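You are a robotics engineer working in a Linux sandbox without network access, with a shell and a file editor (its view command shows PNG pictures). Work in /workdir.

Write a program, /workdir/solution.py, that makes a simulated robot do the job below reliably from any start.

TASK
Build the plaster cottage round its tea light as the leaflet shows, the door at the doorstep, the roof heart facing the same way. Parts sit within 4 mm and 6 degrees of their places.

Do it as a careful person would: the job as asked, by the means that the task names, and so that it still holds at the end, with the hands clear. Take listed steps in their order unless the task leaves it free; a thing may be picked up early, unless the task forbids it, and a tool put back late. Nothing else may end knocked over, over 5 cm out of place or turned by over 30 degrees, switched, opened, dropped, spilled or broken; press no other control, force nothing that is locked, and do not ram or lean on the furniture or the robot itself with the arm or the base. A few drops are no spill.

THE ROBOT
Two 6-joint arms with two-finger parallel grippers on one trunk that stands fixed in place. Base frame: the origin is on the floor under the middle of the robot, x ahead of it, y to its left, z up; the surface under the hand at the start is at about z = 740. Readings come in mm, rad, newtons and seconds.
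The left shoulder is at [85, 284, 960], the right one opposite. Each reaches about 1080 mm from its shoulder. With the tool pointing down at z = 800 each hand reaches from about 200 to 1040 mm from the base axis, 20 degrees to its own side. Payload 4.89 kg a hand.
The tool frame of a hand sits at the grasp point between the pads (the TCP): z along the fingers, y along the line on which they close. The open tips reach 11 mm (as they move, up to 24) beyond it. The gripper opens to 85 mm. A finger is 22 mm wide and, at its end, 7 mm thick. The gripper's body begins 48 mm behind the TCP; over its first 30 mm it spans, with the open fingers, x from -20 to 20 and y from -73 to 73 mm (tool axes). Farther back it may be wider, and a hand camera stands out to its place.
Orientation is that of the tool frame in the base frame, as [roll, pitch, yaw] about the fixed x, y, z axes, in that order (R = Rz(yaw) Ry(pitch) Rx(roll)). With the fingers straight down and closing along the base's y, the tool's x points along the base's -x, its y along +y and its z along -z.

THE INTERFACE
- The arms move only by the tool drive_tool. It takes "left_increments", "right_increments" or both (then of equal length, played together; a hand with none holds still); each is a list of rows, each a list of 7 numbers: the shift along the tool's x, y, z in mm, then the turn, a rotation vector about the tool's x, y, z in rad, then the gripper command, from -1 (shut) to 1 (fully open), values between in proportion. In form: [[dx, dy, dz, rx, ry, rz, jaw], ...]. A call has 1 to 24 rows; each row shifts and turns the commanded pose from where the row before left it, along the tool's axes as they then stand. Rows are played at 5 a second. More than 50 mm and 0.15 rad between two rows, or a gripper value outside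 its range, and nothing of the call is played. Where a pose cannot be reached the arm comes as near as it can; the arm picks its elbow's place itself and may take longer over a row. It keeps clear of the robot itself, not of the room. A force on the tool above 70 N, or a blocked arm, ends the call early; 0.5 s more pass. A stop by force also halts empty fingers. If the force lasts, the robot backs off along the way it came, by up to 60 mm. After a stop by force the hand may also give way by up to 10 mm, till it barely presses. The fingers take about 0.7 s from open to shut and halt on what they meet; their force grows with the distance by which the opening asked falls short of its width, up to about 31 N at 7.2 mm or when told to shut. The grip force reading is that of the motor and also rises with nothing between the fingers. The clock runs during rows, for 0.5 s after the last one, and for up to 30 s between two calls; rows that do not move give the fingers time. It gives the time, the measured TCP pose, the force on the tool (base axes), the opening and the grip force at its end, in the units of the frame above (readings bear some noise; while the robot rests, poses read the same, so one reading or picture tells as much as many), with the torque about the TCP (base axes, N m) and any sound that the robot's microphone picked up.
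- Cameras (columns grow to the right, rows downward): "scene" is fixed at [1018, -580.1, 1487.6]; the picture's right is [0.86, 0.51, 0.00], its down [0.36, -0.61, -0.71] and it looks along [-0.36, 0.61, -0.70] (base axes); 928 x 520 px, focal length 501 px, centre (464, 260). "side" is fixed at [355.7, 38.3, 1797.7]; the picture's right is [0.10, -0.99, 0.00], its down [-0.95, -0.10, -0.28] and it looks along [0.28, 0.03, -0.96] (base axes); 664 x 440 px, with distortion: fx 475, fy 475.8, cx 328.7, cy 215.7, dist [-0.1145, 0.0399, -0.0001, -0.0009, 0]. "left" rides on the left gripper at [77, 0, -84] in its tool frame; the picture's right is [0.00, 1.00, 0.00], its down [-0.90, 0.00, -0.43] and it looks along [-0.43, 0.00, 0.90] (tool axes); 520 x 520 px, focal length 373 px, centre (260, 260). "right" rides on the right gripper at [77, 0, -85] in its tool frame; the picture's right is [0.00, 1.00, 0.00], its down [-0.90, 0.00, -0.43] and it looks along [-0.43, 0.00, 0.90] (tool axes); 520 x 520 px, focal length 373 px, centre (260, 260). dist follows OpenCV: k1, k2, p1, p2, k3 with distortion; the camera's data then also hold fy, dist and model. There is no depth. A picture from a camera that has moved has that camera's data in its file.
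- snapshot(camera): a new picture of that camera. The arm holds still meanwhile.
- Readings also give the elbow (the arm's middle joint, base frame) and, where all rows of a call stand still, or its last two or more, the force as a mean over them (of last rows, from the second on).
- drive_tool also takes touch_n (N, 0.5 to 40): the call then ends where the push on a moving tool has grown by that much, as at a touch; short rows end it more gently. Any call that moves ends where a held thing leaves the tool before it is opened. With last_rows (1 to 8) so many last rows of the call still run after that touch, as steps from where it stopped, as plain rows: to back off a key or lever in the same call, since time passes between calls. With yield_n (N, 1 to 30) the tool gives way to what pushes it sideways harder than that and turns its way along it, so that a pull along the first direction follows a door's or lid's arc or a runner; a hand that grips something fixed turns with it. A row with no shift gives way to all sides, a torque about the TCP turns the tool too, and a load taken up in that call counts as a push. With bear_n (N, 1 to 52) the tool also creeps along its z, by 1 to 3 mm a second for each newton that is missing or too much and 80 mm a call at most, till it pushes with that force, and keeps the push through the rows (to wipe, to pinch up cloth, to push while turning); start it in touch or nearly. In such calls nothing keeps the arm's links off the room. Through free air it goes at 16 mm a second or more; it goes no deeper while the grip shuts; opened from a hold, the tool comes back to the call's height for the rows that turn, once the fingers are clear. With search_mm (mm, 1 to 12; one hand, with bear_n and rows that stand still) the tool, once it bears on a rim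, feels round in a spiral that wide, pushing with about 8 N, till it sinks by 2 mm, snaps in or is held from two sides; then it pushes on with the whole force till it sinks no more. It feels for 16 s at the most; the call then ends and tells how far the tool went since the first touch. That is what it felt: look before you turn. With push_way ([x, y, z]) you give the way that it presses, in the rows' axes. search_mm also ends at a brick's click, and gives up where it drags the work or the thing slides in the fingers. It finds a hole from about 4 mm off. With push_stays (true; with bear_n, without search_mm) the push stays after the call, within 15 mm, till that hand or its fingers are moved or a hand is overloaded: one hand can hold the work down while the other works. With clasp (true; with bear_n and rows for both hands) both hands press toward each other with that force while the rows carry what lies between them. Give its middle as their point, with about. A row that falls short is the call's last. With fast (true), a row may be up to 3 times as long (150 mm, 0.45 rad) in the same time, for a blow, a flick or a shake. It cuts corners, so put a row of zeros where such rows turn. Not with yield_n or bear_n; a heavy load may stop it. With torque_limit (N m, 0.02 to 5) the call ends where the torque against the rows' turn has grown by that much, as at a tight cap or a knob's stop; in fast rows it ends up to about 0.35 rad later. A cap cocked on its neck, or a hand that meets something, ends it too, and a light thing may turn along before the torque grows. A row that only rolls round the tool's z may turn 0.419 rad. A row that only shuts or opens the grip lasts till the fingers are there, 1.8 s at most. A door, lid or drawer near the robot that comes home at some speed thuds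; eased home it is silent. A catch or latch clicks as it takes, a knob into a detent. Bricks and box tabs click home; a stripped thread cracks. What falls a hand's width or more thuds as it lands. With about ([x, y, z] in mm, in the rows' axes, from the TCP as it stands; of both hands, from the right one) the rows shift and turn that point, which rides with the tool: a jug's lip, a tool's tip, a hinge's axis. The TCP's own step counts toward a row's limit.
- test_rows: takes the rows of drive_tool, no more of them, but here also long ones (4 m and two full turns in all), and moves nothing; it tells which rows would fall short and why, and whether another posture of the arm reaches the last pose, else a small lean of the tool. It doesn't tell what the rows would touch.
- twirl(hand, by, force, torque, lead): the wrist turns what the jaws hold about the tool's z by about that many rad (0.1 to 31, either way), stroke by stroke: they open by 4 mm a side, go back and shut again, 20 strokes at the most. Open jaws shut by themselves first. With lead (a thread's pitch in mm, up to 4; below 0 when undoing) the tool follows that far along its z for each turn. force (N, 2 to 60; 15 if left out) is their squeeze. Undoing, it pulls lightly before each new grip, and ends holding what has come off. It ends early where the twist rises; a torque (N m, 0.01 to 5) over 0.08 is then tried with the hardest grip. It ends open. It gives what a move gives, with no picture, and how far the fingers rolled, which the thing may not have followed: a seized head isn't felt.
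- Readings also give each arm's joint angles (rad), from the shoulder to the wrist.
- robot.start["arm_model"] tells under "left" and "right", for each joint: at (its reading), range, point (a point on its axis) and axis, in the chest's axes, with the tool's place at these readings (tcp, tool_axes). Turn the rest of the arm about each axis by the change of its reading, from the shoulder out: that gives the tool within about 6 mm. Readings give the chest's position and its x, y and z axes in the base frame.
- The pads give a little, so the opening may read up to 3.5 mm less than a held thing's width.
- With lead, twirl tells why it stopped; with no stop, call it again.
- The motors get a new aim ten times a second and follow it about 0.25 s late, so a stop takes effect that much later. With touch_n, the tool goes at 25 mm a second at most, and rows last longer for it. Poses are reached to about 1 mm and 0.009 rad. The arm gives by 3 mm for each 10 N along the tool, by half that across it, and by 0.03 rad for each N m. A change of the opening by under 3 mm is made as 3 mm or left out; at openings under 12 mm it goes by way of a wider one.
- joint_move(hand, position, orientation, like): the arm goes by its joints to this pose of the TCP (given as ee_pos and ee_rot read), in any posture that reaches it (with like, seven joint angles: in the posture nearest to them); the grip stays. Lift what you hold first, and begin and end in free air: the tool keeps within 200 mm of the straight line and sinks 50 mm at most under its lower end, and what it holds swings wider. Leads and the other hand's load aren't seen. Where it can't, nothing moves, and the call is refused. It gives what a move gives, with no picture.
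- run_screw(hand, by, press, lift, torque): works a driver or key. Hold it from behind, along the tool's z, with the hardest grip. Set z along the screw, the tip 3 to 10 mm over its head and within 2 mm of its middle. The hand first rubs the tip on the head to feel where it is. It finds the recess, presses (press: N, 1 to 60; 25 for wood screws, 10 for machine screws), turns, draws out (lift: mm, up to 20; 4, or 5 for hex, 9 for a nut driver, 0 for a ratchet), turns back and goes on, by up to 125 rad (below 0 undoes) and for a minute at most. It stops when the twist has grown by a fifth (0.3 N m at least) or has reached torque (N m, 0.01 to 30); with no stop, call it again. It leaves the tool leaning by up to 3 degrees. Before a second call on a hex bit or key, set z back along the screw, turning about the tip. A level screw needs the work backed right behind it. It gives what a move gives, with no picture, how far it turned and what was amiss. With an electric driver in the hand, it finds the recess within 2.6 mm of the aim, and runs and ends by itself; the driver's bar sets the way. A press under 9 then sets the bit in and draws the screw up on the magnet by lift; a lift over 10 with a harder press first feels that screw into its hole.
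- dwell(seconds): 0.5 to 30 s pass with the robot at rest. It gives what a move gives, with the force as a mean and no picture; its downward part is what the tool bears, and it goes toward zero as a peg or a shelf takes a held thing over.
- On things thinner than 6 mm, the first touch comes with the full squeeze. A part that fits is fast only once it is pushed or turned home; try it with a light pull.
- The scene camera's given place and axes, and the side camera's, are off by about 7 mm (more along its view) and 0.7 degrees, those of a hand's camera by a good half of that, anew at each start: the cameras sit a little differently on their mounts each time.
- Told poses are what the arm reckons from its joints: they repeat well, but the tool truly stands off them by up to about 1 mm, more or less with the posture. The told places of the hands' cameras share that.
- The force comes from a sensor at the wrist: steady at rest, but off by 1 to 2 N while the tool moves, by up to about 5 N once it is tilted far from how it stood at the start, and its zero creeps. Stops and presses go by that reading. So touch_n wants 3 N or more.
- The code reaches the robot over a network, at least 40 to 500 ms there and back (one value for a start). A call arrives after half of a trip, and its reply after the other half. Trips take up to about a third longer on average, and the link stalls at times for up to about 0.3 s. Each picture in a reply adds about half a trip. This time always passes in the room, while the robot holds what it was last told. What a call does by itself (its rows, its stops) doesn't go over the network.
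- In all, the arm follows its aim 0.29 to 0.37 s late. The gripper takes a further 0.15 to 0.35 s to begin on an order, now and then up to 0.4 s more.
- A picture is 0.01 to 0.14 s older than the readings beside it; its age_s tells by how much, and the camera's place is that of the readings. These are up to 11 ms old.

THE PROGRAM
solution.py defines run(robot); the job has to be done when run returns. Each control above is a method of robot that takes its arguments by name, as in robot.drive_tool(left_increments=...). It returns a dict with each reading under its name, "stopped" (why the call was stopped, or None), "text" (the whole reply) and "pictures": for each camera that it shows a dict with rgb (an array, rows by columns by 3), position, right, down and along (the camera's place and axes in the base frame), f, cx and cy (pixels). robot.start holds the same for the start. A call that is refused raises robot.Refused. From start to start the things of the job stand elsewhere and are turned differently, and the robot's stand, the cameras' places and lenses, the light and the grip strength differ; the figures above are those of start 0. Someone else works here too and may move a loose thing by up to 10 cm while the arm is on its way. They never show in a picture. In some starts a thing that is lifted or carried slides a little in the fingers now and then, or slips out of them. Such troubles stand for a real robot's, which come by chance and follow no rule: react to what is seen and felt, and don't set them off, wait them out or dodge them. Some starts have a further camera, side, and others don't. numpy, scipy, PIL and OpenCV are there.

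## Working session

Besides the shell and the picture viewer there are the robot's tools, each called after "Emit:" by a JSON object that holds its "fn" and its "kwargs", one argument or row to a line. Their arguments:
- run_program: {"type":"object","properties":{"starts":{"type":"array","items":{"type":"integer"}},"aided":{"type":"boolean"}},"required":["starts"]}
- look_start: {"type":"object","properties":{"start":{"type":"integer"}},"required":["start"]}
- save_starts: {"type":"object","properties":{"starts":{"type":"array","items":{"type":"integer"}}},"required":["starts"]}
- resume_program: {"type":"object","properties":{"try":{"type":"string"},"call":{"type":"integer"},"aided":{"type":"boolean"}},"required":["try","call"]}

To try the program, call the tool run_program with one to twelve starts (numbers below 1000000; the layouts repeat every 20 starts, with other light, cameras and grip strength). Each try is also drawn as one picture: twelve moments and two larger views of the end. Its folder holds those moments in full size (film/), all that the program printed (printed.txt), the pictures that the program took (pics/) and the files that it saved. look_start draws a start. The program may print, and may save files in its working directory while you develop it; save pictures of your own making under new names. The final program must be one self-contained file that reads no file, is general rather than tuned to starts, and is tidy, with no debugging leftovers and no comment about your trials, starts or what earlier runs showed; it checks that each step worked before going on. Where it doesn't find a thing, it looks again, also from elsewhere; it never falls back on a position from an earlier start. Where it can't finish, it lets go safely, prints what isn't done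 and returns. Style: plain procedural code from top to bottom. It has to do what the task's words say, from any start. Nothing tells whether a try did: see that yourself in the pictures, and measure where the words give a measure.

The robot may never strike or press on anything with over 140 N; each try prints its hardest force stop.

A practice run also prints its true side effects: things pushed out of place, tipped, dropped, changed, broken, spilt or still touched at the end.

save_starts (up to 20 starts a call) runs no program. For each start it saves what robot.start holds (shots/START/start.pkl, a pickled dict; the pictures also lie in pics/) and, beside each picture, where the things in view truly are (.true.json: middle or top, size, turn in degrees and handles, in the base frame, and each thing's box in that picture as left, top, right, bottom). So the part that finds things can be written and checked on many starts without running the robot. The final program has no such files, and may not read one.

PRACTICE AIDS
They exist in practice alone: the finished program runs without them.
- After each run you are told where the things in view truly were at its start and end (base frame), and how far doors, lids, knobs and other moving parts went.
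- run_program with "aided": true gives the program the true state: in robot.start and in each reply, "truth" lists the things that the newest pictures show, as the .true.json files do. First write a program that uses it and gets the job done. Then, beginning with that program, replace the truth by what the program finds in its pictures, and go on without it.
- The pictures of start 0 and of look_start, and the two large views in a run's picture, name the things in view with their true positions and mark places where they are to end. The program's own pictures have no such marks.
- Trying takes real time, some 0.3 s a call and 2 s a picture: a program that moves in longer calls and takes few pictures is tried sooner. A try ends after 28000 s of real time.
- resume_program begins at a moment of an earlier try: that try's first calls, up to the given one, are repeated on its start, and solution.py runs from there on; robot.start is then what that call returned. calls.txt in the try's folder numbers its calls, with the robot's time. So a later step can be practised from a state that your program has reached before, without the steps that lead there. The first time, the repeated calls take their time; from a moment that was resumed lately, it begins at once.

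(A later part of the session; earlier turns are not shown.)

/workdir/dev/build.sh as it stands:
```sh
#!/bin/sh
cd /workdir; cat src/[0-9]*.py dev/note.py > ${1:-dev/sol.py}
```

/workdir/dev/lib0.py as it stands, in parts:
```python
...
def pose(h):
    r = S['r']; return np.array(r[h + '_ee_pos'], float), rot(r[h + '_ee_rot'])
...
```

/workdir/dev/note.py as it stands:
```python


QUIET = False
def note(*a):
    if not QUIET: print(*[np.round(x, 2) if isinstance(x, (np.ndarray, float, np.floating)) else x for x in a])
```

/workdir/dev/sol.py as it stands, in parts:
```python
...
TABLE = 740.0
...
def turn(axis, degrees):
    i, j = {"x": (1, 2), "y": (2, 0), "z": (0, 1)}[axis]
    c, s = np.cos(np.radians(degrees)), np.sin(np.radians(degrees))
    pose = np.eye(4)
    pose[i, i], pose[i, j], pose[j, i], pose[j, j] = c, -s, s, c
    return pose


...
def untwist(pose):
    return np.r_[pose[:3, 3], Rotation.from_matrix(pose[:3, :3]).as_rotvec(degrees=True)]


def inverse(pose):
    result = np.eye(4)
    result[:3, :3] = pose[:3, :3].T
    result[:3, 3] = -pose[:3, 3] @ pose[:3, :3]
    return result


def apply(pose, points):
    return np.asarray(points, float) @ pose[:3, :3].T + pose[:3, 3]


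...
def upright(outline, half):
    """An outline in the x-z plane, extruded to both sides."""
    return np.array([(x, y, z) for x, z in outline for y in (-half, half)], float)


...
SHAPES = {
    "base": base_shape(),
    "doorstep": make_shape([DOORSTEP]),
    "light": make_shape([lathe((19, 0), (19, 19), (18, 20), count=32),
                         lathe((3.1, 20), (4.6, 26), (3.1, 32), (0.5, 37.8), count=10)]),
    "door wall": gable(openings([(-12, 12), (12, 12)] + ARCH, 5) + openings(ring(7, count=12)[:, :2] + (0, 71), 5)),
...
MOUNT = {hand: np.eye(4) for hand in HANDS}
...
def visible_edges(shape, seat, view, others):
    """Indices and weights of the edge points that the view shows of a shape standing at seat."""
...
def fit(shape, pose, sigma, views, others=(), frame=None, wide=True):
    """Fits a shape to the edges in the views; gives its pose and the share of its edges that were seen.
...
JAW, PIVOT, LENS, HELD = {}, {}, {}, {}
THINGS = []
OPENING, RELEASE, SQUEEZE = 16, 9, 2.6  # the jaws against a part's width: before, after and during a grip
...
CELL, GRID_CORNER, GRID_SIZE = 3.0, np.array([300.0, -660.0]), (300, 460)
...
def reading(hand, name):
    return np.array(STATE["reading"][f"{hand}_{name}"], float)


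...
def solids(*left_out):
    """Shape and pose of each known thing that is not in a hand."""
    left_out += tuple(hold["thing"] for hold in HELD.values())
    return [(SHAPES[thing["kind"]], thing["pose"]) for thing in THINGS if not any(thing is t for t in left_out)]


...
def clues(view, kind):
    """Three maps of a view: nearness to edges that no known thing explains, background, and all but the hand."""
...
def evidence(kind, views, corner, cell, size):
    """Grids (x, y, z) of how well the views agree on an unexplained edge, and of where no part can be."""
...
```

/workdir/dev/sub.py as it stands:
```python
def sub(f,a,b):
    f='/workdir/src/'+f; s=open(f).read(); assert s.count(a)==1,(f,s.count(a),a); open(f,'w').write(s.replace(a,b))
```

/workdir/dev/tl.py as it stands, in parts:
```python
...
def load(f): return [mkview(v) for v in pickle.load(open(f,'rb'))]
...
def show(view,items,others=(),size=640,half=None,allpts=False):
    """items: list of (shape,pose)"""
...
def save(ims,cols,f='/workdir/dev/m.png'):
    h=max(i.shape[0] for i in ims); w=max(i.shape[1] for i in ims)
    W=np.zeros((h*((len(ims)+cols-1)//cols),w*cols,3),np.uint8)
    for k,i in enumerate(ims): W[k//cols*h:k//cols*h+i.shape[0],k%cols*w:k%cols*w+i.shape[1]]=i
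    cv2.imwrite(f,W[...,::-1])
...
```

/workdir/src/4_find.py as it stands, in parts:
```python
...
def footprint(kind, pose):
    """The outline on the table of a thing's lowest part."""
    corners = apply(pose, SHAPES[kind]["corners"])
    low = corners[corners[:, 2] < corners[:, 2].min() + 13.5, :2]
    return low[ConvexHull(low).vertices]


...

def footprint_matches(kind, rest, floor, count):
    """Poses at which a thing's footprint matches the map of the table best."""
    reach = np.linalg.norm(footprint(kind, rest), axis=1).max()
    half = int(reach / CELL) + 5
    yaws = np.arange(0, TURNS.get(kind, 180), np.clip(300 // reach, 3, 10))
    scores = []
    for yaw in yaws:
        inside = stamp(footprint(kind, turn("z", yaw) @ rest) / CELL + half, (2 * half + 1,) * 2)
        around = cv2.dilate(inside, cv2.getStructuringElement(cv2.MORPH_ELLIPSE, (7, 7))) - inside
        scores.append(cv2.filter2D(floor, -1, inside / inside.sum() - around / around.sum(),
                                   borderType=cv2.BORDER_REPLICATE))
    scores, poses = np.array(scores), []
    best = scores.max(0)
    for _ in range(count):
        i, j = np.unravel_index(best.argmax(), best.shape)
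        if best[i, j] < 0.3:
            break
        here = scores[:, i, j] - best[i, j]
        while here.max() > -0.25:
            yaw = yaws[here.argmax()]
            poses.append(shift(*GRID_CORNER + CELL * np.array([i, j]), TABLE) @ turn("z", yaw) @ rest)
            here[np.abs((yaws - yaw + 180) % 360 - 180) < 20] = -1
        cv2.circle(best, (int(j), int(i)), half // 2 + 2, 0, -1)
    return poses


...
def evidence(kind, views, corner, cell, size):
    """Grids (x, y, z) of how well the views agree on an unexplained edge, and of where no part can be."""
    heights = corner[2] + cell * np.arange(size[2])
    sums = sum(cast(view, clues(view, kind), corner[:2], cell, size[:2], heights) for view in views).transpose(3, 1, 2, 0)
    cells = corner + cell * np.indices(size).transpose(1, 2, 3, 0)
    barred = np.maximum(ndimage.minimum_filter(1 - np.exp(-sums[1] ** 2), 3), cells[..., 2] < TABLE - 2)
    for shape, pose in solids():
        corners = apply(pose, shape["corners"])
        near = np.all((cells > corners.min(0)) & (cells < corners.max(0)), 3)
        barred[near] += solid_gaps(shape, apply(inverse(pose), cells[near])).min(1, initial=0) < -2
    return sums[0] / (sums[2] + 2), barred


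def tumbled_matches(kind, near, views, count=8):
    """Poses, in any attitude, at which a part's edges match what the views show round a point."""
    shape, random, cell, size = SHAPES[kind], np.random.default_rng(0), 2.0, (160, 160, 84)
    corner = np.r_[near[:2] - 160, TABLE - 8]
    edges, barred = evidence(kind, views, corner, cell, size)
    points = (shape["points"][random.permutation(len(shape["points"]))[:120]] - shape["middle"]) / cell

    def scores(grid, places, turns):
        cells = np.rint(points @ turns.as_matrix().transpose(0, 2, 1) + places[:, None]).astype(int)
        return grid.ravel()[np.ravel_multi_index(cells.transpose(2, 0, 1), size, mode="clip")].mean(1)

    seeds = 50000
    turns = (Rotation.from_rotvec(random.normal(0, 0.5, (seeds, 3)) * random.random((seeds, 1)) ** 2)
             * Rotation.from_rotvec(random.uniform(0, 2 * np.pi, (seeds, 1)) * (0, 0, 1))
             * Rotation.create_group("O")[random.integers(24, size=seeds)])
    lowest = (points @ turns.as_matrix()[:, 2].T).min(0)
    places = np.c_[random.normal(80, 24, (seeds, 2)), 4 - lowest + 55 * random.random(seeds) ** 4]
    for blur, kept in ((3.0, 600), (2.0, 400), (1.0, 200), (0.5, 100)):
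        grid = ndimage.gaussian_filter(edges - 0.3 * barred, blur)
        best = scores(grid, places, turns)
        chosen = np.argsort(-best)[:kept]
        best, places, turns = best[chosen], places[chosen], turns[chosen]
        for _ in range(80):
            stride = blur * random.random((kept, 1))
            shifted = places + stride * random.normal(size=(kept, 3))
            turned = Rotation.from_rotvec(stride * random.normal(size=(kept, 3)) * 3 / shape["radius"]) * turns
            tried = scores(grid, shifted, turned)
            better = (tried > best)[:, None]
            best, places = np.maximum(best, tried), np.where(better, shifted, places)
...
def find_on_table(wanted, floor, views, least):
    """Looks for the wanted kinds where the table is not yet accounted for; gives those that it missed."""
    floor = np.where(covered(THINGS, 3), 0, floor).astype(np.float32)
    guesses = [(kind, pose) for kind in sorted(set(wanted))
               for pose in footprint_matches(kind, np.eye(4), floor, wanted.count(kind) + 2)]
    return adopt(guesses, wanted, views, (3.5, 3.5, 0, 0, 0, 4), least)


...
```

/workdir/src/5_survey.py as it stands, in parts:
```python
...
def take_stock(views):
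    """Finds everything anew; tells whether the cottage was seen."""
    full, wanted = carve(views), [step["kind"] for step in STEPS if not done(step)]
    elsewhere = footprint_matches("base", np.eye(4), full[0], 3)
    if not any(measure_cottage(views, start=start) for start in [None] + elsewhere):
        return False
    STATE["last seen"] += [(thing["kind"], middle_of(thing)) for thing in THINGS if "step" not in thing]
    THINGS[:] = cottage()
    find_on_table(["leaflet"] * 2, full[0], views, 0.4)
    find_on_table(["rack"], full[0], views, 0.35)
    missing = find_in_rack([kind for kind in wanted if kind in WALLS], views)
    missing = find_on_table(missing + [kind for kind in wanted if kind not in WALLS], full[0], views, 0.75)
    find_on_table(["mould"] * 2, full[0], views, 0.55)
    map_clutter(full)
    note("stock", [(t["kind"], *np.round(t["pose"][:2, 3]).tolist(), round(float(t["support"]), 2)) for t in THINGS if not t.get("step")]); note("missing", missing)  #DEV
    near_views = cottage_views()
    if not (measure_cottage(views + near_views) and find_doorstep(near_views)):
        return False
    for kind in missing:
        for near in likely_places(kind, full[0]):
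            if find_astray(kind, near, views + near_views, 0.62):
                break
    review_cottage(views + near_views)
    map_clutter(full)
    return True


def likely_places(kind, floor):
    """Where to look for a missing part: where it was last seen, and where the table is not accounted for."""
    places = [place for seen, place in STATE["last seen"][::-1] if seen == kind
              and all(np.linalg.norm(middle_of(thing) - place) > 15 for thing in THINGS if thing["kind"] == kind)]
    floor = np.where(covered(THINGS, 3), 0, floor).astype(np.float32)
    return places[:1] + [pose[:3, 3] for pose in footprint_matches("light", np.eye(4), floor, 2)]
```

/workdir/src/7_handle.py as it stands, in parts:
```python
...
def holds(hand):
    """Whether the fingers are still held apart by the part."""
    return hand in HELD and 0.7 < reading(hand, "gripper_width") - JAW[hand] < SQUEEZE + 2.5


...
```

```bash
cd /workdir; for s in 42 44 46 48 50; do echo == $s; grep -n "^found\|not found\|rescue\|SAB\|^gripped.*-4\|doubt" runs/025_start$s/log.txt | tr -s ' ' | cut -c1-150 | head -14; done
```

```text
== 42
94:!! SAB over
134:!! not found heart wall 0.35
141:found heart wall 0.8 [937.04 97.91 751.66] [-0.91 0.42 -0.02]
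145:!! rescue None
174:!! not found heart wall 0.56
181:found heart wall 0.89 [938.19 47.3 739.47] [ 0.99 -0. -0.17]
185:!! rescue None
214:!! not found heart wall 0.55
221:found heart wall 0.81 [940.15 56.6 746.36] [ 1. -0.05 -0.04]
225:!! rescue None
254:!! not found heart wall 0.49
261:found heart wall 0.93 [731.88 50.71 758.08] [ 0.97 0.04 -0.24]
265:!! rescue ('left', np.float64(7.05347347074084), array([ -0. , -22.71499365, 112. , -69.2820323 , 69.2820323 , 69.2820323 ]), array([ 1., -0., 0.]
306:found heart wall 0.79 [937.13 53.04 752.61] [-0.93 0.38 -0.01]
== 44
89:!! SAB tip
96:!! doubt door wall 0.21 0.29
122:!! doubt door wall 0.25 0.4
130:found door wall 0.93 [713.77 90.33 814.58] [0.2 0.12 0.97]
237:!! SAB over
268:found side wall 0.95 [714.81 -24.55 758.25] [ 0.99 0.09 -0.13]
272:!! doubt heart wall 0.25 0.34
274:!! doubt door wall 0.3 0.35
281:!! not found heart wall 0.32
288:found door wall 0.66 [912.73 210.93 793.19] [-0.92 0.29 0.26]
290:!! rescue ('left', np.float64(9.108414725479436), array([ -7.29196183, 7.29196183, 132.23920754, 59.10134652, 142.68327233, -14.18897793]), array(
296:gripped 2.8 0.1 [ 0.9 1.1 -1.2] [ -7.29 7.29 132.24 -10.6 -25.59 -44.15]
325:!! not found door wall 0.48
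332:!! not found door wall 0.53
== 46
92:!! SAB mid
120:!! rescue None
149:!! not found heart wall 0.47
156:found heart wall 0.93 [844.9 256.06 756.86] [ 0.42 -0.91 -0.06]
160:!! rescue ('left', np.float64(10.218250974675312), array([ 0. , 22.71499365, 112. , 69.2820323 , 69.2820323 , -69.2820323 ]), array([ 0.8660254, -
196:found heart wall 0.93 [846.06 256.73 756.7 ] [ 0.39 -0.92 -0.06]
200:!! rescue ('left', np.float64(10.175595848945658), array([ -0. , -22.71499365, 112. , -69.2820323 , 69.2820323 , 69.2820323 ]), array([ 0.8660254,
234:!! rescue None
260:!! rescue None
== 48
125:!! SAB beside
156:found side wall 0.91 [678.38 39.13 799.33] [ 0.66 -0.75 0. ]
158:!! doubt door wall 0.29 0.41
160:!! doubt heart wall 0.27 0.38
168:found door wall 0.85 [654.27 -26.72 814.28] [ 0.11 -0.2 0.97]
175:!! not found heart wall 0.42
206:!! rescue None
235:!! not found heart wall 0.7
242:!! not found heart wall 0.66
249:found side wall 0.9 [680.71 40.73 799.88] [ 0.66 -0.75 0. ]
253:!! rescue None
282:!! not found heart wall 0.49
289:found heart wall 0.64 [ 500.3 -702.65 929.52] [0.03 0.39 0.92]
== 50
42:!! SAB over
73:found light 0.9 [432.42 33.95 777. ] [ 0.4 -0.07 0.91]
310:!! SAB beside
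341:found slab 0.89 [ 471.51 -118.46 749.71] [ 0.47 -0.08 -0.88]
349:!! rescue None
378:found slab 0.91 [ 471.38 -118.42 749.92] [ 0.47 -0.08 -0.88]
386:!! rescue None
415:found slab 0.89 [ 471.41 -118.25 749.98] [ 0.47 -0.08 -0.88]
423:!! rescue None
452:found slab 0.9 [ 471.39 -118.42 749.68] [ 0.47 -0.08 -0.88]
460:!! rescue None
489:found slab 0.9 [ 471.43 -118.38 749.95] [ 0.47 -0.08 -0.88]
497:!! rescue None
```

```bash
cd /workdir; for r in 020_start4 020_start9 022_start4 024_start29 016_start7 024_start18; do echo == $r; awk '/^gripped/{g=$0} /left the tool/{print g; print $0; c=1} c&&/^missing|^found|^=====|^pick|rescue/{print; n++; if(n>3){c=0;n=0}}' runs/$r/log.txt | sed 's/the held thing left the tool; the commanded pose is now the measured one//' | tr -s ' ' | cut -c1-130 | head -12; done; python3 dev/st.py 024 300
```

```text
== 020_start4
gripped 10.0 19.7 [0.3 0.9 0.7] [ 11.68 0. 85.62 -14.12 0. -179.45]
stopped left stopped in row 7 (left hand): [655.2 273.6 875. ] [0.4 0.8 0.5]
missing ['heart wall']
missing ['heart wall']
missing ['heart wall']
== 020_start9
gripped 10.0 17.3 [-1.7 -0.1 0.5] [ -0. 0. 66.75 -0. -0. -180. ]
stopped left stopped in row 6 (left hand): [579.5 376.8 850. ] [-0.5 -0.3 0.1]
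missing []
pick side wall left 0.79 [ 3.11 0.3 0. 0. 0. -0.98]
missing []
pick side wall left 0.82 [-0.44 0.23 0. 0. 0. 0.14]
== 022_start4
gripped 10.0 20.1 [0.3 0.5 1. ] [-0. 0. 66.75 0. -0. 0. ]
stopped left stopped in row 6 (left hand): [608.2 397.9 849.9] [0.5 0.4 0.4]
missing []
===== first side wall 357.4
pick side wall left 1.0 [ 0.28 -0.16 0. 0. 0. -0.03] 0.46
===== second side wall 422.3
== 024_start29
gripped 9.9 17.5 [ 0.6 -0.3 0.5] [ -0. 0. 66.75 -0. -0. -180. ]
stopped left stopped in row 7 (left hand): [578.9 375.7 855.8] [ 0.8 -0.7 0.3]
missing []
===== second side wall 560.4
pick side wall left 1.0 [-0.13 0.36 0. 0. 0. -0.2 ] 0.54
===== first roof slab 630.3
gripped 22.0 17.1 [ 0.4 -0.3 0.6] [ 1.88 0. 38.69 14.12 -0. -179.45]
stopped left stopped in row 5 (left hand): [781.6 197. 807.9] [ 0.7 -0.2 0.5]
missing []
===== first roof slab 748.7
pick slab left 0.98 [-0.12 0.1 0. 0. 0. 0.1 ] 2.3
===== second roof slab 805.1
== 016_start7
gripped 22.0 16.8 [ 0.5 -0.8 0.2] [ 1.88 0. 38.69 0. -9. 0. ]
stopped left stopped in row 6 (left hand): [711.7 -48.5 814. ] [ 0.7 -0.6 0. ]
pick slab left 0.99 [-0.47 -0.02 0. 0. 0. -0.12]
===== second roof slab 619.5
pick slab left 0.97 [-0.52 -0.49 0. 0. 0. -0.04]
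===== ridge beam 658.3
gripped 12.0 18.7 [-0.4 0.2 -0.7] [ -0. 0. 49.74 -0. -0. -180. ]
stopped left stopped in row 3 (left hand): [667.2 101.4 783.1] [-0.5 0. -0.5]
pick chimney left 0.88 [ 0.21 0.16 0. 0. 0. -0.02]
== 024_start18
gripped 22.1 17.6 [-0.6 0.1 -0.2] [ 1.88 0. 38.69 14.12 -0. -179.45]
stopped right stopped in row 5 (right hand): [ 583.3 -190.4 808.2] [-0.8 0.1 -0.6]
missing []
===== first roof slab 679.4
pick slab right 0.96 [-0.25 0.22 0. 0. 0. -0.13] 2.47
===== second roof slab 757.7
5  survey ds0.85/0.31|tl:.|dw:.|hw:2S[-0,2,3]2S[0,9,9]!insert failed 10.0 [76!S[0,9,9] downT survey ds0.92/0.3|hw:(6).|fsw:2..|ssw:..|frs:.|srs:.|rb:2S[0,5,-1].|rh:22S[1,-2,-1].|c:. t=1146.6
7  survey ds0.86/0.21|tl:.|dw:.|hw:.|fsw:2S[0,5,-0]..|ssw:2S[-0,4,1]..|frs:.|srs:.|rb:.|rh:.|c:DROP. t=918.3
9  survey ds0.72/0.23|tl:.|dw:2S[0,3,2].|hw:.|fsw:..|ssw:..|frs:2.|srs:.|rb:.|rh:.|c:. t=874.3
18  survey ds0.89/0.24|tl:.|dw:.|hw:.|fsw:..|ssw:2S[0,4,0]..|frs:DROP survey ds0.93/0.13|frs:.|srs:.|rb:.|rh:.|c:. t=1059.4
24  survey ds0.87/0.28|tl:.|dw:.|hw:2S[-0,2,4].|fsw:..|ssw:..|frs: survey ds0.9/0.12|frs:.|srs:.|rb:.|rh:.|c:. t=937.3
25  survey ds0.31/0.87|tl:.|dw:.|hw:.|fsw:..|ssw:..|frs:.|srs:.|rb:2.|rh:2.|c:. t=842.3
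29  survey ds0.75/0.24|tl:.|dw:.|hw:2S[0,2,4].|fsw:..|ssw:DROP survey ds0.81/0.14|ssw:..|frs:DROP survey ds0.88/0.2|frs:.|srs:.|rb:.|rh:2.|c:. t=1088.3
38  survey ds0.89/0.23|tl:.|dw:.|hw:.|fsw:..|ssw:2S[1,3,0]2S[1,6,0]..|frs:2S[-0,4,1].|srs:.|rb:2S[0,4,-1].|rh:.|c:. t=928.8
```

```bash
cd /workdir; python3 - <<'E'
import pickle,numpy as np
V,F=pickle.load(open('runs/020_start4/views.pkl','rb'))
last=None
for v in V:
    for t in v['truth'] or []:
        if 'heart' in t['name'] and 'wall' in t['name'] or 'gable' in t['name']:
            s=(t['name'],np.round(t['centre']).tolist(),t.get('tilt'))
            if s!=last and 'heart' in t['name']: print(v['n'],s); last=s
print(len(V),[t['name'] for t in V[3]['truth']])
E
grep -n "view" runs/020_start4/log.txt | wc -l; grep -n -B3 -A6 "left the tool" runs/020_start4/log.txt | cut -c1-120
```

```text
0 ('cottage heart wall', [671.0, 366.0, 810.0], 0)
45 ('cottage heart wall', [672.0, 366.0, 810.0], 1)
46 ('cottage heart wall', [731.0, 298.0, 745.0], 90)
82 ['cottage base', 'battery tea light', 'cottage heart wall', 'cottage door wall', 'cottage side wall', 'cottage side wall', 'cottage roof slab', 'cottage roof slab', 'cottage ridge beam', 'cottage chimney', 'cottage roof heart', 'cottage leaflet', 'wall rack']
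82
142-  view 45 left 344.7 call 142
143-!! LENS [ 0.93 -0.46  0.21  0.01 -0.04  0.09]
144-held 0.95 0.96  [-0.82  0.18  0.13 -0.17 -0.   -0.13] 10.0
145:stopped left stopped in row 7 (left hand): the held thing left the tool; the commanded pose is now the measured one 
146-way stopped left [620.04  44.95 863.41]
147-!! insert failed 7.6 [655.2 273.6 875. ]
148-  view 46 right 365.6 call 150
149-  view 47 right 370.4 call 152
150-!! LENS [1.53 0.42 0.01 0.07 0.01 0.02]
151-  view 48 right 375.3 call 154
```

```bash
cd /workdir/dev; cat g1.py | head -50; cat tl.py | head -40; cat p4.py; cat mksab.py; cat sub.py
```

```text
from tl import *
import glob,sol
def case(run,ns,kind,near):
    d=sorted(glob.glob(f'/workdir/runs/*{run}'))[-1]
    V,F=pickle.load(open(d+'/views.pkl','rb'))
    views=[V[n] for n in ns]
    for v in V: v['image']=v['image'].astype(np.float32)
    for v in views: MOUNT[v['hand']]=v['mount']
    T=[dict(kind=k,pose=p) for k,p,s in V[ns[-1]+1]['things']]
    THINGS[:]=[t for t in T if not(t['kind']==kind and np.linalg.norm(t['pose'][:2,3]-near[:2])<60)]
    sol.QUIET=True
    t=time.time(); P=tumbled_matches(kind,np.array(near,float),views); t1=time.time()
    R=[fit(SHAPES[kind],p,(2,2,2,3,3,3),views,solids()) for p in P]
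    print(run,kind,'t',round(t1-t,1),round(time.time()-t1,1),[ (tr.get('middle')) for v in views[-1:] for tr in v['truth'] if kind in tr['name']] if views[-1]['truth'] else '')
    for p,s in sorted(R,key=lambda r:-r[1])[:3]: print('   ',round(s,2),apply(p,SHAPES[kind]['middle']),p[:3,2])
    p,s=max(R,key=lambda r:r[1])
    vs=sorted(views,key=lambda v:-len(visible_edges(SHAPES[kind],p,v,solids())[0]))[:2]
    return [show(v,[(SHAPES[kind],p)],solids(),380) for v in vs]
if __name__=='__main__':
    I=[case('020_start4',list(range(46,58)),'heart wall',(655,273,875)),case('020_start5',list(range(35,47)),'heart wall',(720,360,800)),
       case('020_start9',list(range(46,58)),'side wall',(579,376,850)),case('020_start8',list(range(50,62)),'heart wall',(604,64,800))]
    cv2.imwrite('m.png',np.hstack([np.vstack(i) for i in I])[...,::-1])
import sys,pickle,numpy as np,cv2,time
sys.path.insert(0,'/workdir/dev')
import sol
from sol import *
np.set_printoptions(precision=2,suppress=True,linewidth=200)
def P(pos,rot):
    T=shift(*pos); T[:3,:3]=Rotation.from_euler('xyz',rot).as_matrix(); return T
def mkview(v):
    p=v['pic']; h=v['hand']; R=np.array([p['right'],p['down'],p['along']]).T
    C=shift(*p['position']); C[:3,:3]=Rotation.from_matrix(R).as_matrix()
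    if 'r' in v: tools={k:P(v['r'][k+'_ee_pos'],v['r'][k+'_ee_rot']) for k in HANDS}; w=v['r'][h+'_gripper_width']
    else: tools={h:P(v['pos'],v['rot'])}; w=v['width']
    return dict(hand=h,camera=C,f=p['f'],centre=np.array([p['cx']-.5,p['cy']-.5]),image=p['rgb'].astype(np.float32),tool=tools[h],tools=tools,width=w,tag=v['tag'])
def load(f): return [mkview(v) for v in pickle.load(open(f,'rb'))]
def usecal():
    C=pickle.load(open('/workdir/dev/cal3.pkl','rb'))
    for h in HANDS: MOUNT[h]=twist(np.r_[C[h][:3],np.degrees(C[h][3:6])])
def show(view,items,others=(),size=640,half=None,allpts=False):
    """items: list of (shape,pose)"""
    pts=[]
    for sh,T in items:
        idx,w=visible_edges(sh,T,view,[o for o in others if o[1] is not T])
        pts.append((project(view,apply(inverse(camera_pose(view))@T,sh['points'][idx])),w))
    if half==0 or not len(pts) or not len(pts[0][0]): c=np.array([260,260.]); half=260
    else:
        lo,hi=pts[0][0].min(0),pts[0][0].max(0); c=(lo+hi)/2; half=half or (hi-lo).max()/2+12
    s=size/2/half
    im=cv2.warpAffine(view['image'].astype(np.uint8),np.array([[s,0,size/2-c[0]*s],[0,s,size/2-c[1]*s]]),(size,size),flags=cv2.INTER_CUBIC)
    for p,w in pts:
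        for q,k in zip((p-c)*s+size/2,w): cv2.circle(im,tuple(np.rint(q*8).astype(int)),10,(255,0,0) if k==1 else (0,0,255),-1,cv2.LINE_AA,3)
    return im
def text(im,t): cv2.putText(im,t,(4,16),0,0.5,(255,255,0),1); return im
def save(ims,cols,f='/workdir/dev/m.png'):
    h=max(i.shape[0] for i in ims); w=max(i.shape[1] for i in ims)
    W=np.zeros((h*((len(ims)+cols-1)//cols),w*cols,3),np.uint8)
    for k,i in enumerate(ims): W[k//cols*h:k//cols*h+i.shape[0],k%cols*w:k%cols*w+i.shape[1]]=i
    cv2.imwrite(f,W[...,::-1])
def at(x,y,yaw,z=740): return shift(x,y,z)@turn('z',yaw)
import glob,json
def survey(s):
from p3 import *
r=np.random.default_rng(0)
k=int(sys.argv[1]); step=STEPS[k]; kind=step['kind']
setup(3); THINGS[:]=[t for t in THINGS if t['kind'] in ('base',kind,'leaflet')]; th=known(kind)
for n,T in stable(kind):
    if n[2]<-0.99: continue
    res=[]
    for yaw in range(0,360,60):
        p=turn('z',yaw)@T@shift(*-SHAPES[kind]['middle']); th['pose']=shift(600,-150,TABLE-apply(p,SHAPES[kind]['corners'])[:,2].min())@p
        o=chain(step,[th])[0]; res.append(o if len(sys.argv)>2 else ('NONE' if 'NONE' in o else 'LOOP' if 'LOOP' in o else str(o.count('R['))))
    print(kind,n.round(2),' | '.join(res),flush=True)
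"""mksab.py 'layout:dw=flat,rh=over' ..."""
import os
os.system('sh /workdir/dev/mk.sh')
from tl import *
short={''.join(w[0] for w in s['name'].split()):s['name'] for s in STEPS}
out=[]
for a in sys.argv[1:]:
    s,p=a.split(':'); c=next(t['centre'] for t in truth(int(s)%20) if t['name']=='cottage base')
    out.append((c[0],c[1],{short[x.split('=')[0]]:x.split('=')[1] for x in p.split(',')}))
open('/workdir/solution.py','a').write(open('/workdir/dev/sab.py').read()+f'SAB = {out!r}\n')
print([o[:2] for o in out])
def sub(f,a,b):
    f='/workdir/src/'+f; s=open(f).read(); assert s.count(a)==1,(f,s.count(a),a); open(f,'w').write(s.replace(a,b))
```

```bash
cd /workdir; for s in 42 44 48 46; do echo == $s; awk '/^  view/{v=$2} /^astray|^found|not found|^doorstep|rescue/{print "v" v, $0}' runs/025_start$s/log.txt | tr -s ' ' | cut -c1-120 | sed -n 2,14p; done
```

```text
== 42
v61 doorstep 0.93 0.11
v61 astray heart wall [562.77 215.07 742.13] 0.31 [632.35 89.5 784.37] [ 0.98 0.13 -0.17]
v66 !! not found heart wall 0.35
v66 astray heart wall [723. 84. 740.] 0.77 [937.04 97.46 751.58] [-0.91 0.41 -0.01]
v71 found heart wall 0.8 [937.04 97.91 751.66] [-0.91 0.42 -0.02]
v71 !! rescue None
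v88 doorstep 0.93 0.1
v88 astray heart wall [937.04 97.91 751.66] 0.56 [862.28 195.33 780.6 ] [ 0.25 0.84 -0.48]
v93 !! not found heart wall 0.56
v93 astray heart wall [723. 84. 740.] 0.92 [938.96 49.61 748.53] [ 1. -0.01 -0.02]
v98 found heart wall 0.89 [938.19 47.3 739.47] [ 0.99 -0. -0.17]
v98 !! rescue None
v115 doorstep 0.93 0.11
== 44
v56 doorstep 0.59 0.24
v56 astray door wall [702.65 82.82 814.34] 0.93 [713.77 90.31 814.59] [0.2 0.12 0.97]
v61 found door wall 0.93 [713.77 90.33 814.58] [0.2 0.12 0.97]
v102 doorstep 0.59 0.2
v102 astray side wall [679.64 29.82 900.8 ] 0.94 [714.8 -24.62 758.4 ] [ 0.99 0.09 -0.13]
v107 found side wall 0.95 [714.81 -24.55 758.25] [ 0.99 0.09 -0.13]
v107 astray heart wall [626.24 35.86 814.51] 0.32 [647.3 42.81 780.45] [ 0.25 -0.92 -0.31]
v112 !! not found heart wall 0.32
v112 astray door wall [702.26 83.61 814.51] 0.55 [926.17 80.16 763.52] [ 0.11 0.97 -0.21]
v117 found door wall 0.66 [912.73 210.93 793.19] [-0.92 0.29 0.26]
v117 !! rescue ('left', np.float64(9.108414725479436), array([ -7.29196183, 7.29196183, 132.23920754, 59.10134652, 142.6
v136 doorstep 0.43 0.14
v136 astray door wall [918.25 212.26 793.24] 0.48 [885.4 143.2 859.66] [ 0.36 0.73 -0.58]
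== 48
v64 doorstep 0.63 0.14
v64 astray side wall [655.26 62.73 903.5 ] 0.9 [678.44 39.14 799.41] [ 0.66 -0.75 0. ]
v69 found side wall 0.91 [678.38 39.13 799.33] [ 0.66 -0.75 0. ]
v69 astray door wall [647.71 -15.11 814.63] 0.88 [654.19 -27.11 814.27] [ 0.11 -0.2 0.97]
v74 found door wall 0.85 [654.27 -26.72 814.28] [ 0.11 -0.2 0.97]
v74 astray heart wall [604.08 62.65 814.63] 0.42 [615.61 28.83 774.23] [-0.95 0.17 -0.26]
v79 !! not found heart wall 0.42
v87 !! rescue None
v104 doorstep 0.87 0.13
v104 astray heart wall [ 672. -552. 740.] 0.7 [ 662.75 -609.85 779.7 ] [ 0.42 -0.7 -0.58]
v109 !! not found heart wall 0.7
v109 astray heart wall [ 618. -552. 740.] 0.66 [ 652.26 -572.81 794.82] [ 0.58 -0.14 -0.8 ]
v114 !! not found heart wall 0.66
== 46
v57 doorstep 0.85 0.26
v57 !! rescue None
v74 doorstep 0.87 0.24
v74 astray heart wall [1074.75 434.13 802.25] 0.47 [1177.21 470.97 835.27] [ 0.94 0.06 -0.34]
v79 !! not found heart wall 0.47
v79 astray heart wall [825. 249. 740.] 0.93 [844.93 256.16 756.74] [ 0.42 -0.9 -0.06]
v84 found heart wall 0.93 [844.9 256.06 756.86] [ 0.42 -0.91 -0.06]
v84 !! rescue ('left', np.float64(10.218250974675312), array([ 0. , 22.71499365, 112. , 69.2820323 , 69.2820323 , -69.28
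v103 doorstep 0.89 0.26
v103 astray heart wall [849.77 258.9 784.41] 0.38 [974.2 215.71 829.9 ] [ 0.11 0.09 -0.99]
v108 found heart wall 0.93 [846.06 256.73 756.7 ] [ 0.39 -0.92 -0.06]
v108 !! rescue ('left', np.float64(10.175595848945658), array([ -0. , -22.71499365, 112. , -69.2820323 , 69.2820323 , 69
v127 doorstep 0.87 0.22
```

```bash
cd /workdir/dev; cat > /tmp/e.py <<'E'
from sub import sub
sub('4_find.py','''    """The outline on the table of a thing's lowest part."""
    corners = apply(pose, SHAPES[kind]["corners"])
    low = corners[corners[:, 2] < corners[:, 2].min() + 13.5, :2]
    return low[ConvexHull(low).vertices]
''','''    """The outline on the table of a thing's lower part, or of all of it if it does not stand upright."""
    corners = SHAPES[kind]["corners"]
    low = apply(pose, corners[(corners[:, 2] < 13.5) | (pose[2, 2] < 0.9)])[:, :2]
    return low[ConvexHull(low).vertices]
''')
sub('4_find.py','def footprint_matches(kind, rest, floor, count):','def footprint_matches(kind, floor, count):')
sub('4_find.py','footprint(kind, rest), axis','footprint(kind, np.eye(4)), axis')
sub('4_find.py','turn("z", yaw) @ rest) / CELL','turn("z", yaw)) / CELL')
sub('4_find.py','turn("z", yaw) @ rest)\n','turn("z", yaw))\n')
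sub('4_find.py','footprint_matches(kind, np.eye(4), floor,','footprint_matches(kind, floor,')
sub('5_survey.py','footprint_matches("base", np.eye(4), full[0], 3)','footprint_matches("base", full[0], 3)')
sub('5_survey.py','footprint_matches("light", np.eye(4), floor, 2)','footprint_matches("light", floor, 2)')
sub('4_find.py','''        grid = ndimage.gaussian_filter(edges - 0.3 * barred, blur)
''','''        grid = ndimage.gaussian_filter(edges - 0.3 * barred, blur)
        grid[[0, -1]] = grid[:, [0, -1]] = grid[..., [0, -1]] = -0.3
''')
sub('7_handle.py','''    return hand in HELD and 0.7 < reading(hand, "gripper_width") - JAW[hand] < SQUEEZE + 2.5''',
'''    return (hand in HELD and 0.7 < reading(hand, "gripper_width") - JAW[hand] < SQUEEZE + 2.5
            and reading(hand, "finger_force") > 3)''')
E
python3 - < /tmp/e.py; sh build.sh
cat > g4.py <<'E'
from tl import *
import glob,sol
CACHE={}
def load(run):
    if run not in CACHE:
        CACHE.clear()
        V,F=pickle.load(open(sorted(glob.glob(f'/workdir/runs/*{run}'))[-1]+'/views.pkl','rb')); CACHE[run]=V
    return CACHE[run]
def case(run,ns,kind,near,name):
    V=load(run); views=[{**V[n],'image':V[n]['image'].astype(np.float32)} for n in ns]
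    for v in views: MOUNT[v['hand']]=v['mount']
    THINGS[:]=[dict(kind=k,pose=p) for k,p,s in V[ns[-1]+1]['things']]
    tr=[t['centre'] for v in views for t in v['truth'] if name in t['name']][-1]
    sol.QUIET=True
    t=time.time(); P=tumbled_matches(kind,np.array(near,float),views); t1=time.time()
    R=[fit(SHAPES[kind],p,(2,2,2,3,3,3),views,solids()) for p in P]
    p,s=max(R,key=lambda r:r[1])
    print(run,kind,'t',round(t1-t,1),round(time.time()-t1,1),np.round(tr),round(s,2),apply(p,SHAPES[kind]['middle']),p[:3,2],'seen',round(sum(visible_edges(SHAPES[kind],p,v,solids())[1].sum() for v in views)/len(SHAPES[kind]['points']),1),flush=True)
if __name__=='__main__':
    case('025_start42',list(range(45,62)),'heart wall',(723,84,740),'heart wall')
    case('025_start42',list(range(72,89)),'heart wall',(723,84,740),'heart wall')
    case('025_start44',list(range(86,103))+[103,104,105,106,107],'heart wall',(626,36,814),'heart wall')
    case('025_start44',list(range(86,103))+[108,109,110,111,112],'door wall',(702,84,814),'door wall')
    case('025_start48',list(range(48,65))+list(range(65,75)),'heart wall',(604,62,814),'heart wall')
    case('025_start46',list(range(87,104)),'heart wall',(850,259,784),'heart wall')
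E
OMP_NUM_THREADS=1 python3 g4.py
```

```text
025_start42 heart wall t 2.8 4.3 [732.  51. 757.] 0.93 [731.84  50.8  758.28] [ 0.97  0.04 -0.24] seen 4.5
025_start42 heart wall t 2.8 4.0 [732.  51. 757.] 0.93 [731.72  50.76 758.37] [ 0.97  0.04 -0.24] seen 4.3
025_start44 heart wall t 3.5 5.6 [616.  29. 814.] 0.31 [651.45  44.92 781.36] [ 0.2  -0.9  -0.38] seen 4.5
025_start44 door wall t 3.3 5.0 [714.  91. 814.] 0.42 [831.46 116.68 816.37] [-0.37 -0.14  0.92] seen 2.4
025_start48 heart wall t 3.8 7.1 [598.  75. 814.] 0.35 [613.1   27.38 777.36] [-0.95  0.19 -0.25] seen 5.5
025_start46 heart wall t 2.9 2.8 [846. 257. 756.] 0.93 [846.03 256.58 756.8 ] [ 0.39 -0.92 -0.06] seen 3.4
```

```bash
cd /workdir/dev; cat > g5.py <<'E'
from g4 import *
ims=[]
for run,ns,kind in (('025_start44',list(range(86,108)),'heart wall'),('025_start48',list(range(48,75)),'heart wall')):
    V=load(run); views=[{**V[n],'image':V[n]['image'].astype(np.float32)} for n in ns]
    for v in views: MOUNT[v['hand']]=v['mount']
    T=[dict(kind=k,pose=p) for k,p,s in V[ns[-1]]['things']]
    P0=next(p for k,p,s in V[ns[10]]['things'] if k==kind)
    THINGS[:]=[t for t in T if t['kind']!=kind]; print([t['kind'] for t in THINGS])
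    R=[fit(SHAPES[kind],P0@turn('x',a),(2,2,2,3,3,3),views,solids()) for a in (-12,-6,6,12)]
    for p,s in R: print(round(s,2),untwist(inverse(P0)@p))
    p,s=max(R,key=lambda r:r[1])
    ims+=[show(v,[(SHAPES[kind],p)],solids(),380,half=150) for v in views[12:16]]
save(ims,4)
E
OMP_NUM_THREADS=1 python3 g5.py
```

```text
['base', 'light', 'side wall', 'door wall', 'leaflet', 'leaflet', 'rack', 'beam', 'heart', 'slab', 'chimney', 'slab', 'mould', 'mould']
0.93 [  0.42  -1.18   0.94 -12.86  -0.    -0.45]
0.93 [  0.43  -1.17   0.96 -12.86  -0.02  -0.43]
0.27 [ 0.5   0.21 -2.1   9.16  0.29 -0.27]
0.28 [-1.68 -6.49 -2.7   7.84 -2.19  4.2 ]
['base', 'light', 'leaflet', 'leaflet', 'rack', 'side wall', 'slab', 'heart', 'slab', 'chimney', 'beam', 'mould', 'mould', 'side wall']
0.86 [  0.71  -0.22   1.41 -12.89  -0.06   0.3 ]
0.47 [  0.69  -4.62   3.6  -12.67  -1.64  -5.62]
0.22 [ 0.6   1.96 -0.28 10.66  1.68 -3.69]
0.23 [-2.05  0.21 -0.01 12.6   2.8  -4.79]
```

View /workdir/dev/m.png

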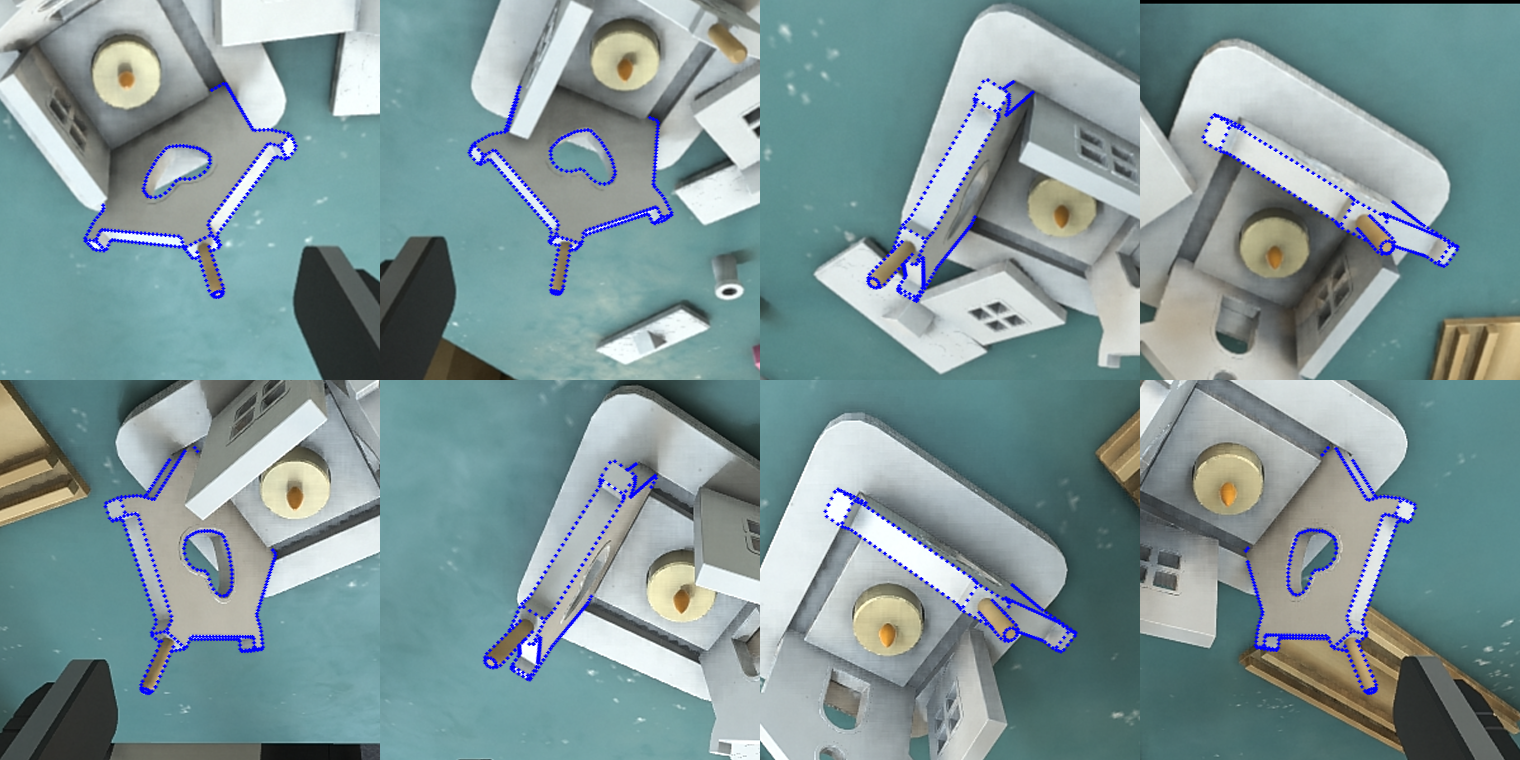

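```bash
cd /workdir/dev; cat > /tmp/e.py <<'E'
from sub import sub
sub('4_find.py','np.random.default_rng(0), 2.0, (160, 160, 84)','np.random.default_rng(len(views)), 2.0, (160, 160, 84)')
sub('4_find.py','''    def scores(grid, places, turns):
        cells = np.rint(points @ turns.as_matrix().transpose(0, 2, 1) + places[:, None]).astype(int)
        return grid.ravel()[np.ravel_multi_index(cells.transpose(2, 0, 1), size, mode="clip")].mean(1)

    seeds = 50000
''','''    def scores(grid, places, turns):
        total, matrices = 0, turns.as_matrix()
        for some in np.array_split(points, 1 + len(places) // 20000):
            cells = np.rint(matrices @ some.T + places[..., None]).astype(int).transpose(1, 0, 2)
            total += grid.ravel()[np.ravel_multi_index(cells, size, mode="clip")].sum(1)
        return total

    seeds = 200000
''')
sub('4_find.py','''    lowest = (points @ turns.as_matrix()[:, 2].T).min(0)
''','''    lowest = functools.reduce(np.minimum, (up @ point for up in [turns.as_matrix()[:, 2]] for point in points))
''')
sub('4_find.py','((3.0, 600), (2.0, 400),','((3.0, 1500), (2.0, 500),')
E
python3 - < /tmp/e.py; sh build.sh; OMP_NUM_THREADS=1 python3 g4.py
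```

```text
025_start42 heart wall t 4.3 4.4 [732.  51. 757.] 0.93 [731.84  50.8  758.28] [ 0.97  0.04 -0.24] seen 4.5
025_start42 heart wall t 4.5 3.6 [732.  51. 757.] 0.93 [731.72  50.76 758.37] [ 0.97  0.04 -0.24] seen 4.3
025_start44 heart wall t 5.0 6.1 [616.  29. 814.] 0.31 [665.16  40.33 786.51] [-0.19 -0.9  -0.39] seen 4.9
025_start44 door wall t 4.5 5.2 [714.  91. 814.] 0.38 [831.84 111.38 818.77] [-0.36 -0.11  0.93] seen 2.3
025_start48 heart wall t 4.8 6.7 [598.  75. 814.] 0.34 [646.11  42.74 768.8 ] [ 0.17  0.97 -0.15] seen 4.6
025_start46 heart wall t 4.2 2.6 [846. 257. 756.] 0.93 [846.03 256.58 756.8 ] [ 0.39 -0.92 -0.06] seen 3.4
```

```bash
cd /workdir/dev; cat > g6.py <<'E'
from g4 import *
run,ns,kind='025_start44',list(range(86,108)),'heart wall'
V=load(run); views=[{**V[n],'image':V[n]['image'].astype(np.float32)} for n in ns]
for v in views: MOUNT[v['hand']]=v['mount']
P0=next(p for k,p,s in V[ns[10]]['things'] if k==kind)
THINGS[:]=[dict(kind=k,pose=p) for k,p,s in V[ns[-1]+1]['things']]; print([t['kind'] for t in THINGS])
p,s=fit(SHAPES[kind],P0@turn('x',-12),(2,2,2,3,3,3),views,solids())
corner=np.r_[626-160,36-160,TABLE-8]
e,b=evidence(kind,views,corner,2.0,(160,160,84))
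Q=tumbled_matches(kind,np.array([626,36,814.]),views)
for q in [p,Q[0],Q[3]]:
    c=np.rint((apply(q,SHAPES[kind]['points'])-corner)/2).astype(int).T
    print([round(float(ndimage.gaussian_filter(e-0.3*b,bl)[tuple(c)].mean()),3) for bl in (3,2,1,.5)],e[tuple(c)].mean(),b[tuple(c)].mean())
save([np.uint8(np.clip(clues(views[k],kind)*255,0,255)) for k in (12,13,14)],3)
E
OMP_NUM_THREADS=1 python3 g6.py
```

```text
['base', 'light', 'side wall', 'door wall', 'leaflet', 'leaflet', 'rack', 'beam', 'heart', 'slab', 'chimney', 'slab', 'mould', 'mould', 'side wall']
[-0.076, -0.036, 0.032, 0.081] 0.17386311 0.23961265
[-0.018, 0.002, 0.023, 0.032] 0.06967454 0.11314362
[-0.022, -0.004, 0.015, 0.023] 0.050641503 0.08415376
```

```bash
cd /workdir/dev; cat > /tmp/e.py <<'E'
from sub import sub
sub('4_find.py','grid = ndimage.gaussian_filter(edges - 0.3 * barred, blur)','grid = ndimage.gaussian_filter(edges - 0.3 * ndimage.minimum_filter(barred, int(3 * blur + 2)), blur)')
sub('4_find.py','np.maximum(ndimage.minimum_filter(1 - np.exp(-sums[1] ** 2), 3), cells[..., 2] < TABLE - 2)','np.maximum(1 - np.exp(-sums[1] ** 2), cells[..., 2] < TABLE)')
sub('4_find.py','.min(1, initial=0) < -2','.min(1, initial=0) < 0')
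E
python3 - < /tmp/e.py; sh build.sh; cat >> g4.py <<'E'
    case('025_start41',list(range(62,79)),'side wall',(465,100,800),'side wall') if 0 else 0
    case('020_start4',list(range(46,58)),'heart wall',(655,273,875),'heart wall')
E
grep -n "^astray" ../runs/025_start4[13]/log.txt ../runs/025_start50/log.txt | tr -s ' ' | cut -c1-120 | head -6;  for s in 41 43 50; do awk '/^  view/{v=$2} /^astray/{print "v" v, $2,$3}' ../runs/025_start$s/log.txt | head -2; done; OMP_NUM_THREADS=1 python3 g4.py
```

```text
../runs/025_start41/log.txt:146:astray side wall [474.2 47.86 836.69] 0.9 [462.06 22.47 744.71] [-0.51 -0.86 -0. ]
../runs/025_start41/log.txt:428:astray chimney [539.94 9.38 819.99] 0.92 [607.78 48.17 750.74] [-1. 0.09 0.03]
../runs/025_start43/log.txt:251:astray slab [664.82 7.03 883.29] 0.81 [663.85 9.29 840.08] [-0.01 -0.57 0.82]
../runs/025_start50/log.txt:67:astray light [424.71 35.9 828.8 ] 0.87 [432.54 33.89 777.13] [ 0.4 -0.09 0.91]
../runs/025_start50/log.txt:335:astray slab [475.98 -21.85 914.2 ] 0.89 [ 471.51 -118.4 750.03] [ 0.46 -0.08 -0.88]
../runs/025_start50/log.txt:372:astray slab [ 471.51 -118.46 749.71] 0.92 [ 471.27 -118.41 750.23] [ 0.47 -0.08 -0.88]
v64 side wall
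v155 chimney [539.94
v99 slab [664.82
v43 light [424.71
v117 slab [475.98
025_start42 heart wall t 4.0 1.1 [732.  51. 757.] 0.93 [731.84  50.8  758.28] [ 0.97  0.04 -0.24] seen 4.5
025_start42 heart wall t 4.0 1.1 [732.  51. 757.] 0.93 [731.72  50.76 758.37] [ 0.97  0.04 -0.24] seen 4.3
025_start44 heart wall t 4.5 5.3 [616.  29. 814.] 0.33 [673.26  39.46 783.7 ] [ 0.12 -0.9  -0.41] seen 4.0
025_start44 door wall t 4.1 5.0 [714.  91. 814.] 0.33 [688.77  70.31 793.02] [-0.04  0.93  0.36] seen 5.6
025_start48 heart wall t 4.5 5.9 [598.  75. 814.] 0.86 [598.18  74.73 814.11] [-0.11  0.19  0.97] seen 5.4
025_start46 heart wall t 3.7 0.8 [846. 257. 756.] 0.93 [846.03 256.58 756.81] [ 0.39 -0.92 -0.06] seen 3.4
020_start4 heart wall t 3.1 0.5 [731. 298. 745.] 0.98 [732.72 297.69 744.95] [ 0.88 -0.48  0.01] seen 2.2
```

```bash
cd /workdir/dev; sed -i 's/ndimage.gaussian_filter(e-0.3\*b,bl)/ndimage.gaussian_filter(e-0.3*ndimage.minimum_filter(b,int(3*bl+2)),bl)/' g6.py; OMP_NUM_THREADS=1 python3 g6.py | tail -3
```

```text
[0.02, 0.036, 0.062, 0.08] 0.17386311 0.5827258
[0.032, 0.044, 0.05, 0.027] 0.06705375 0.32595202
[0.022, 0.034, 0.045, 0.027] 0.052832916 0.28680542
```

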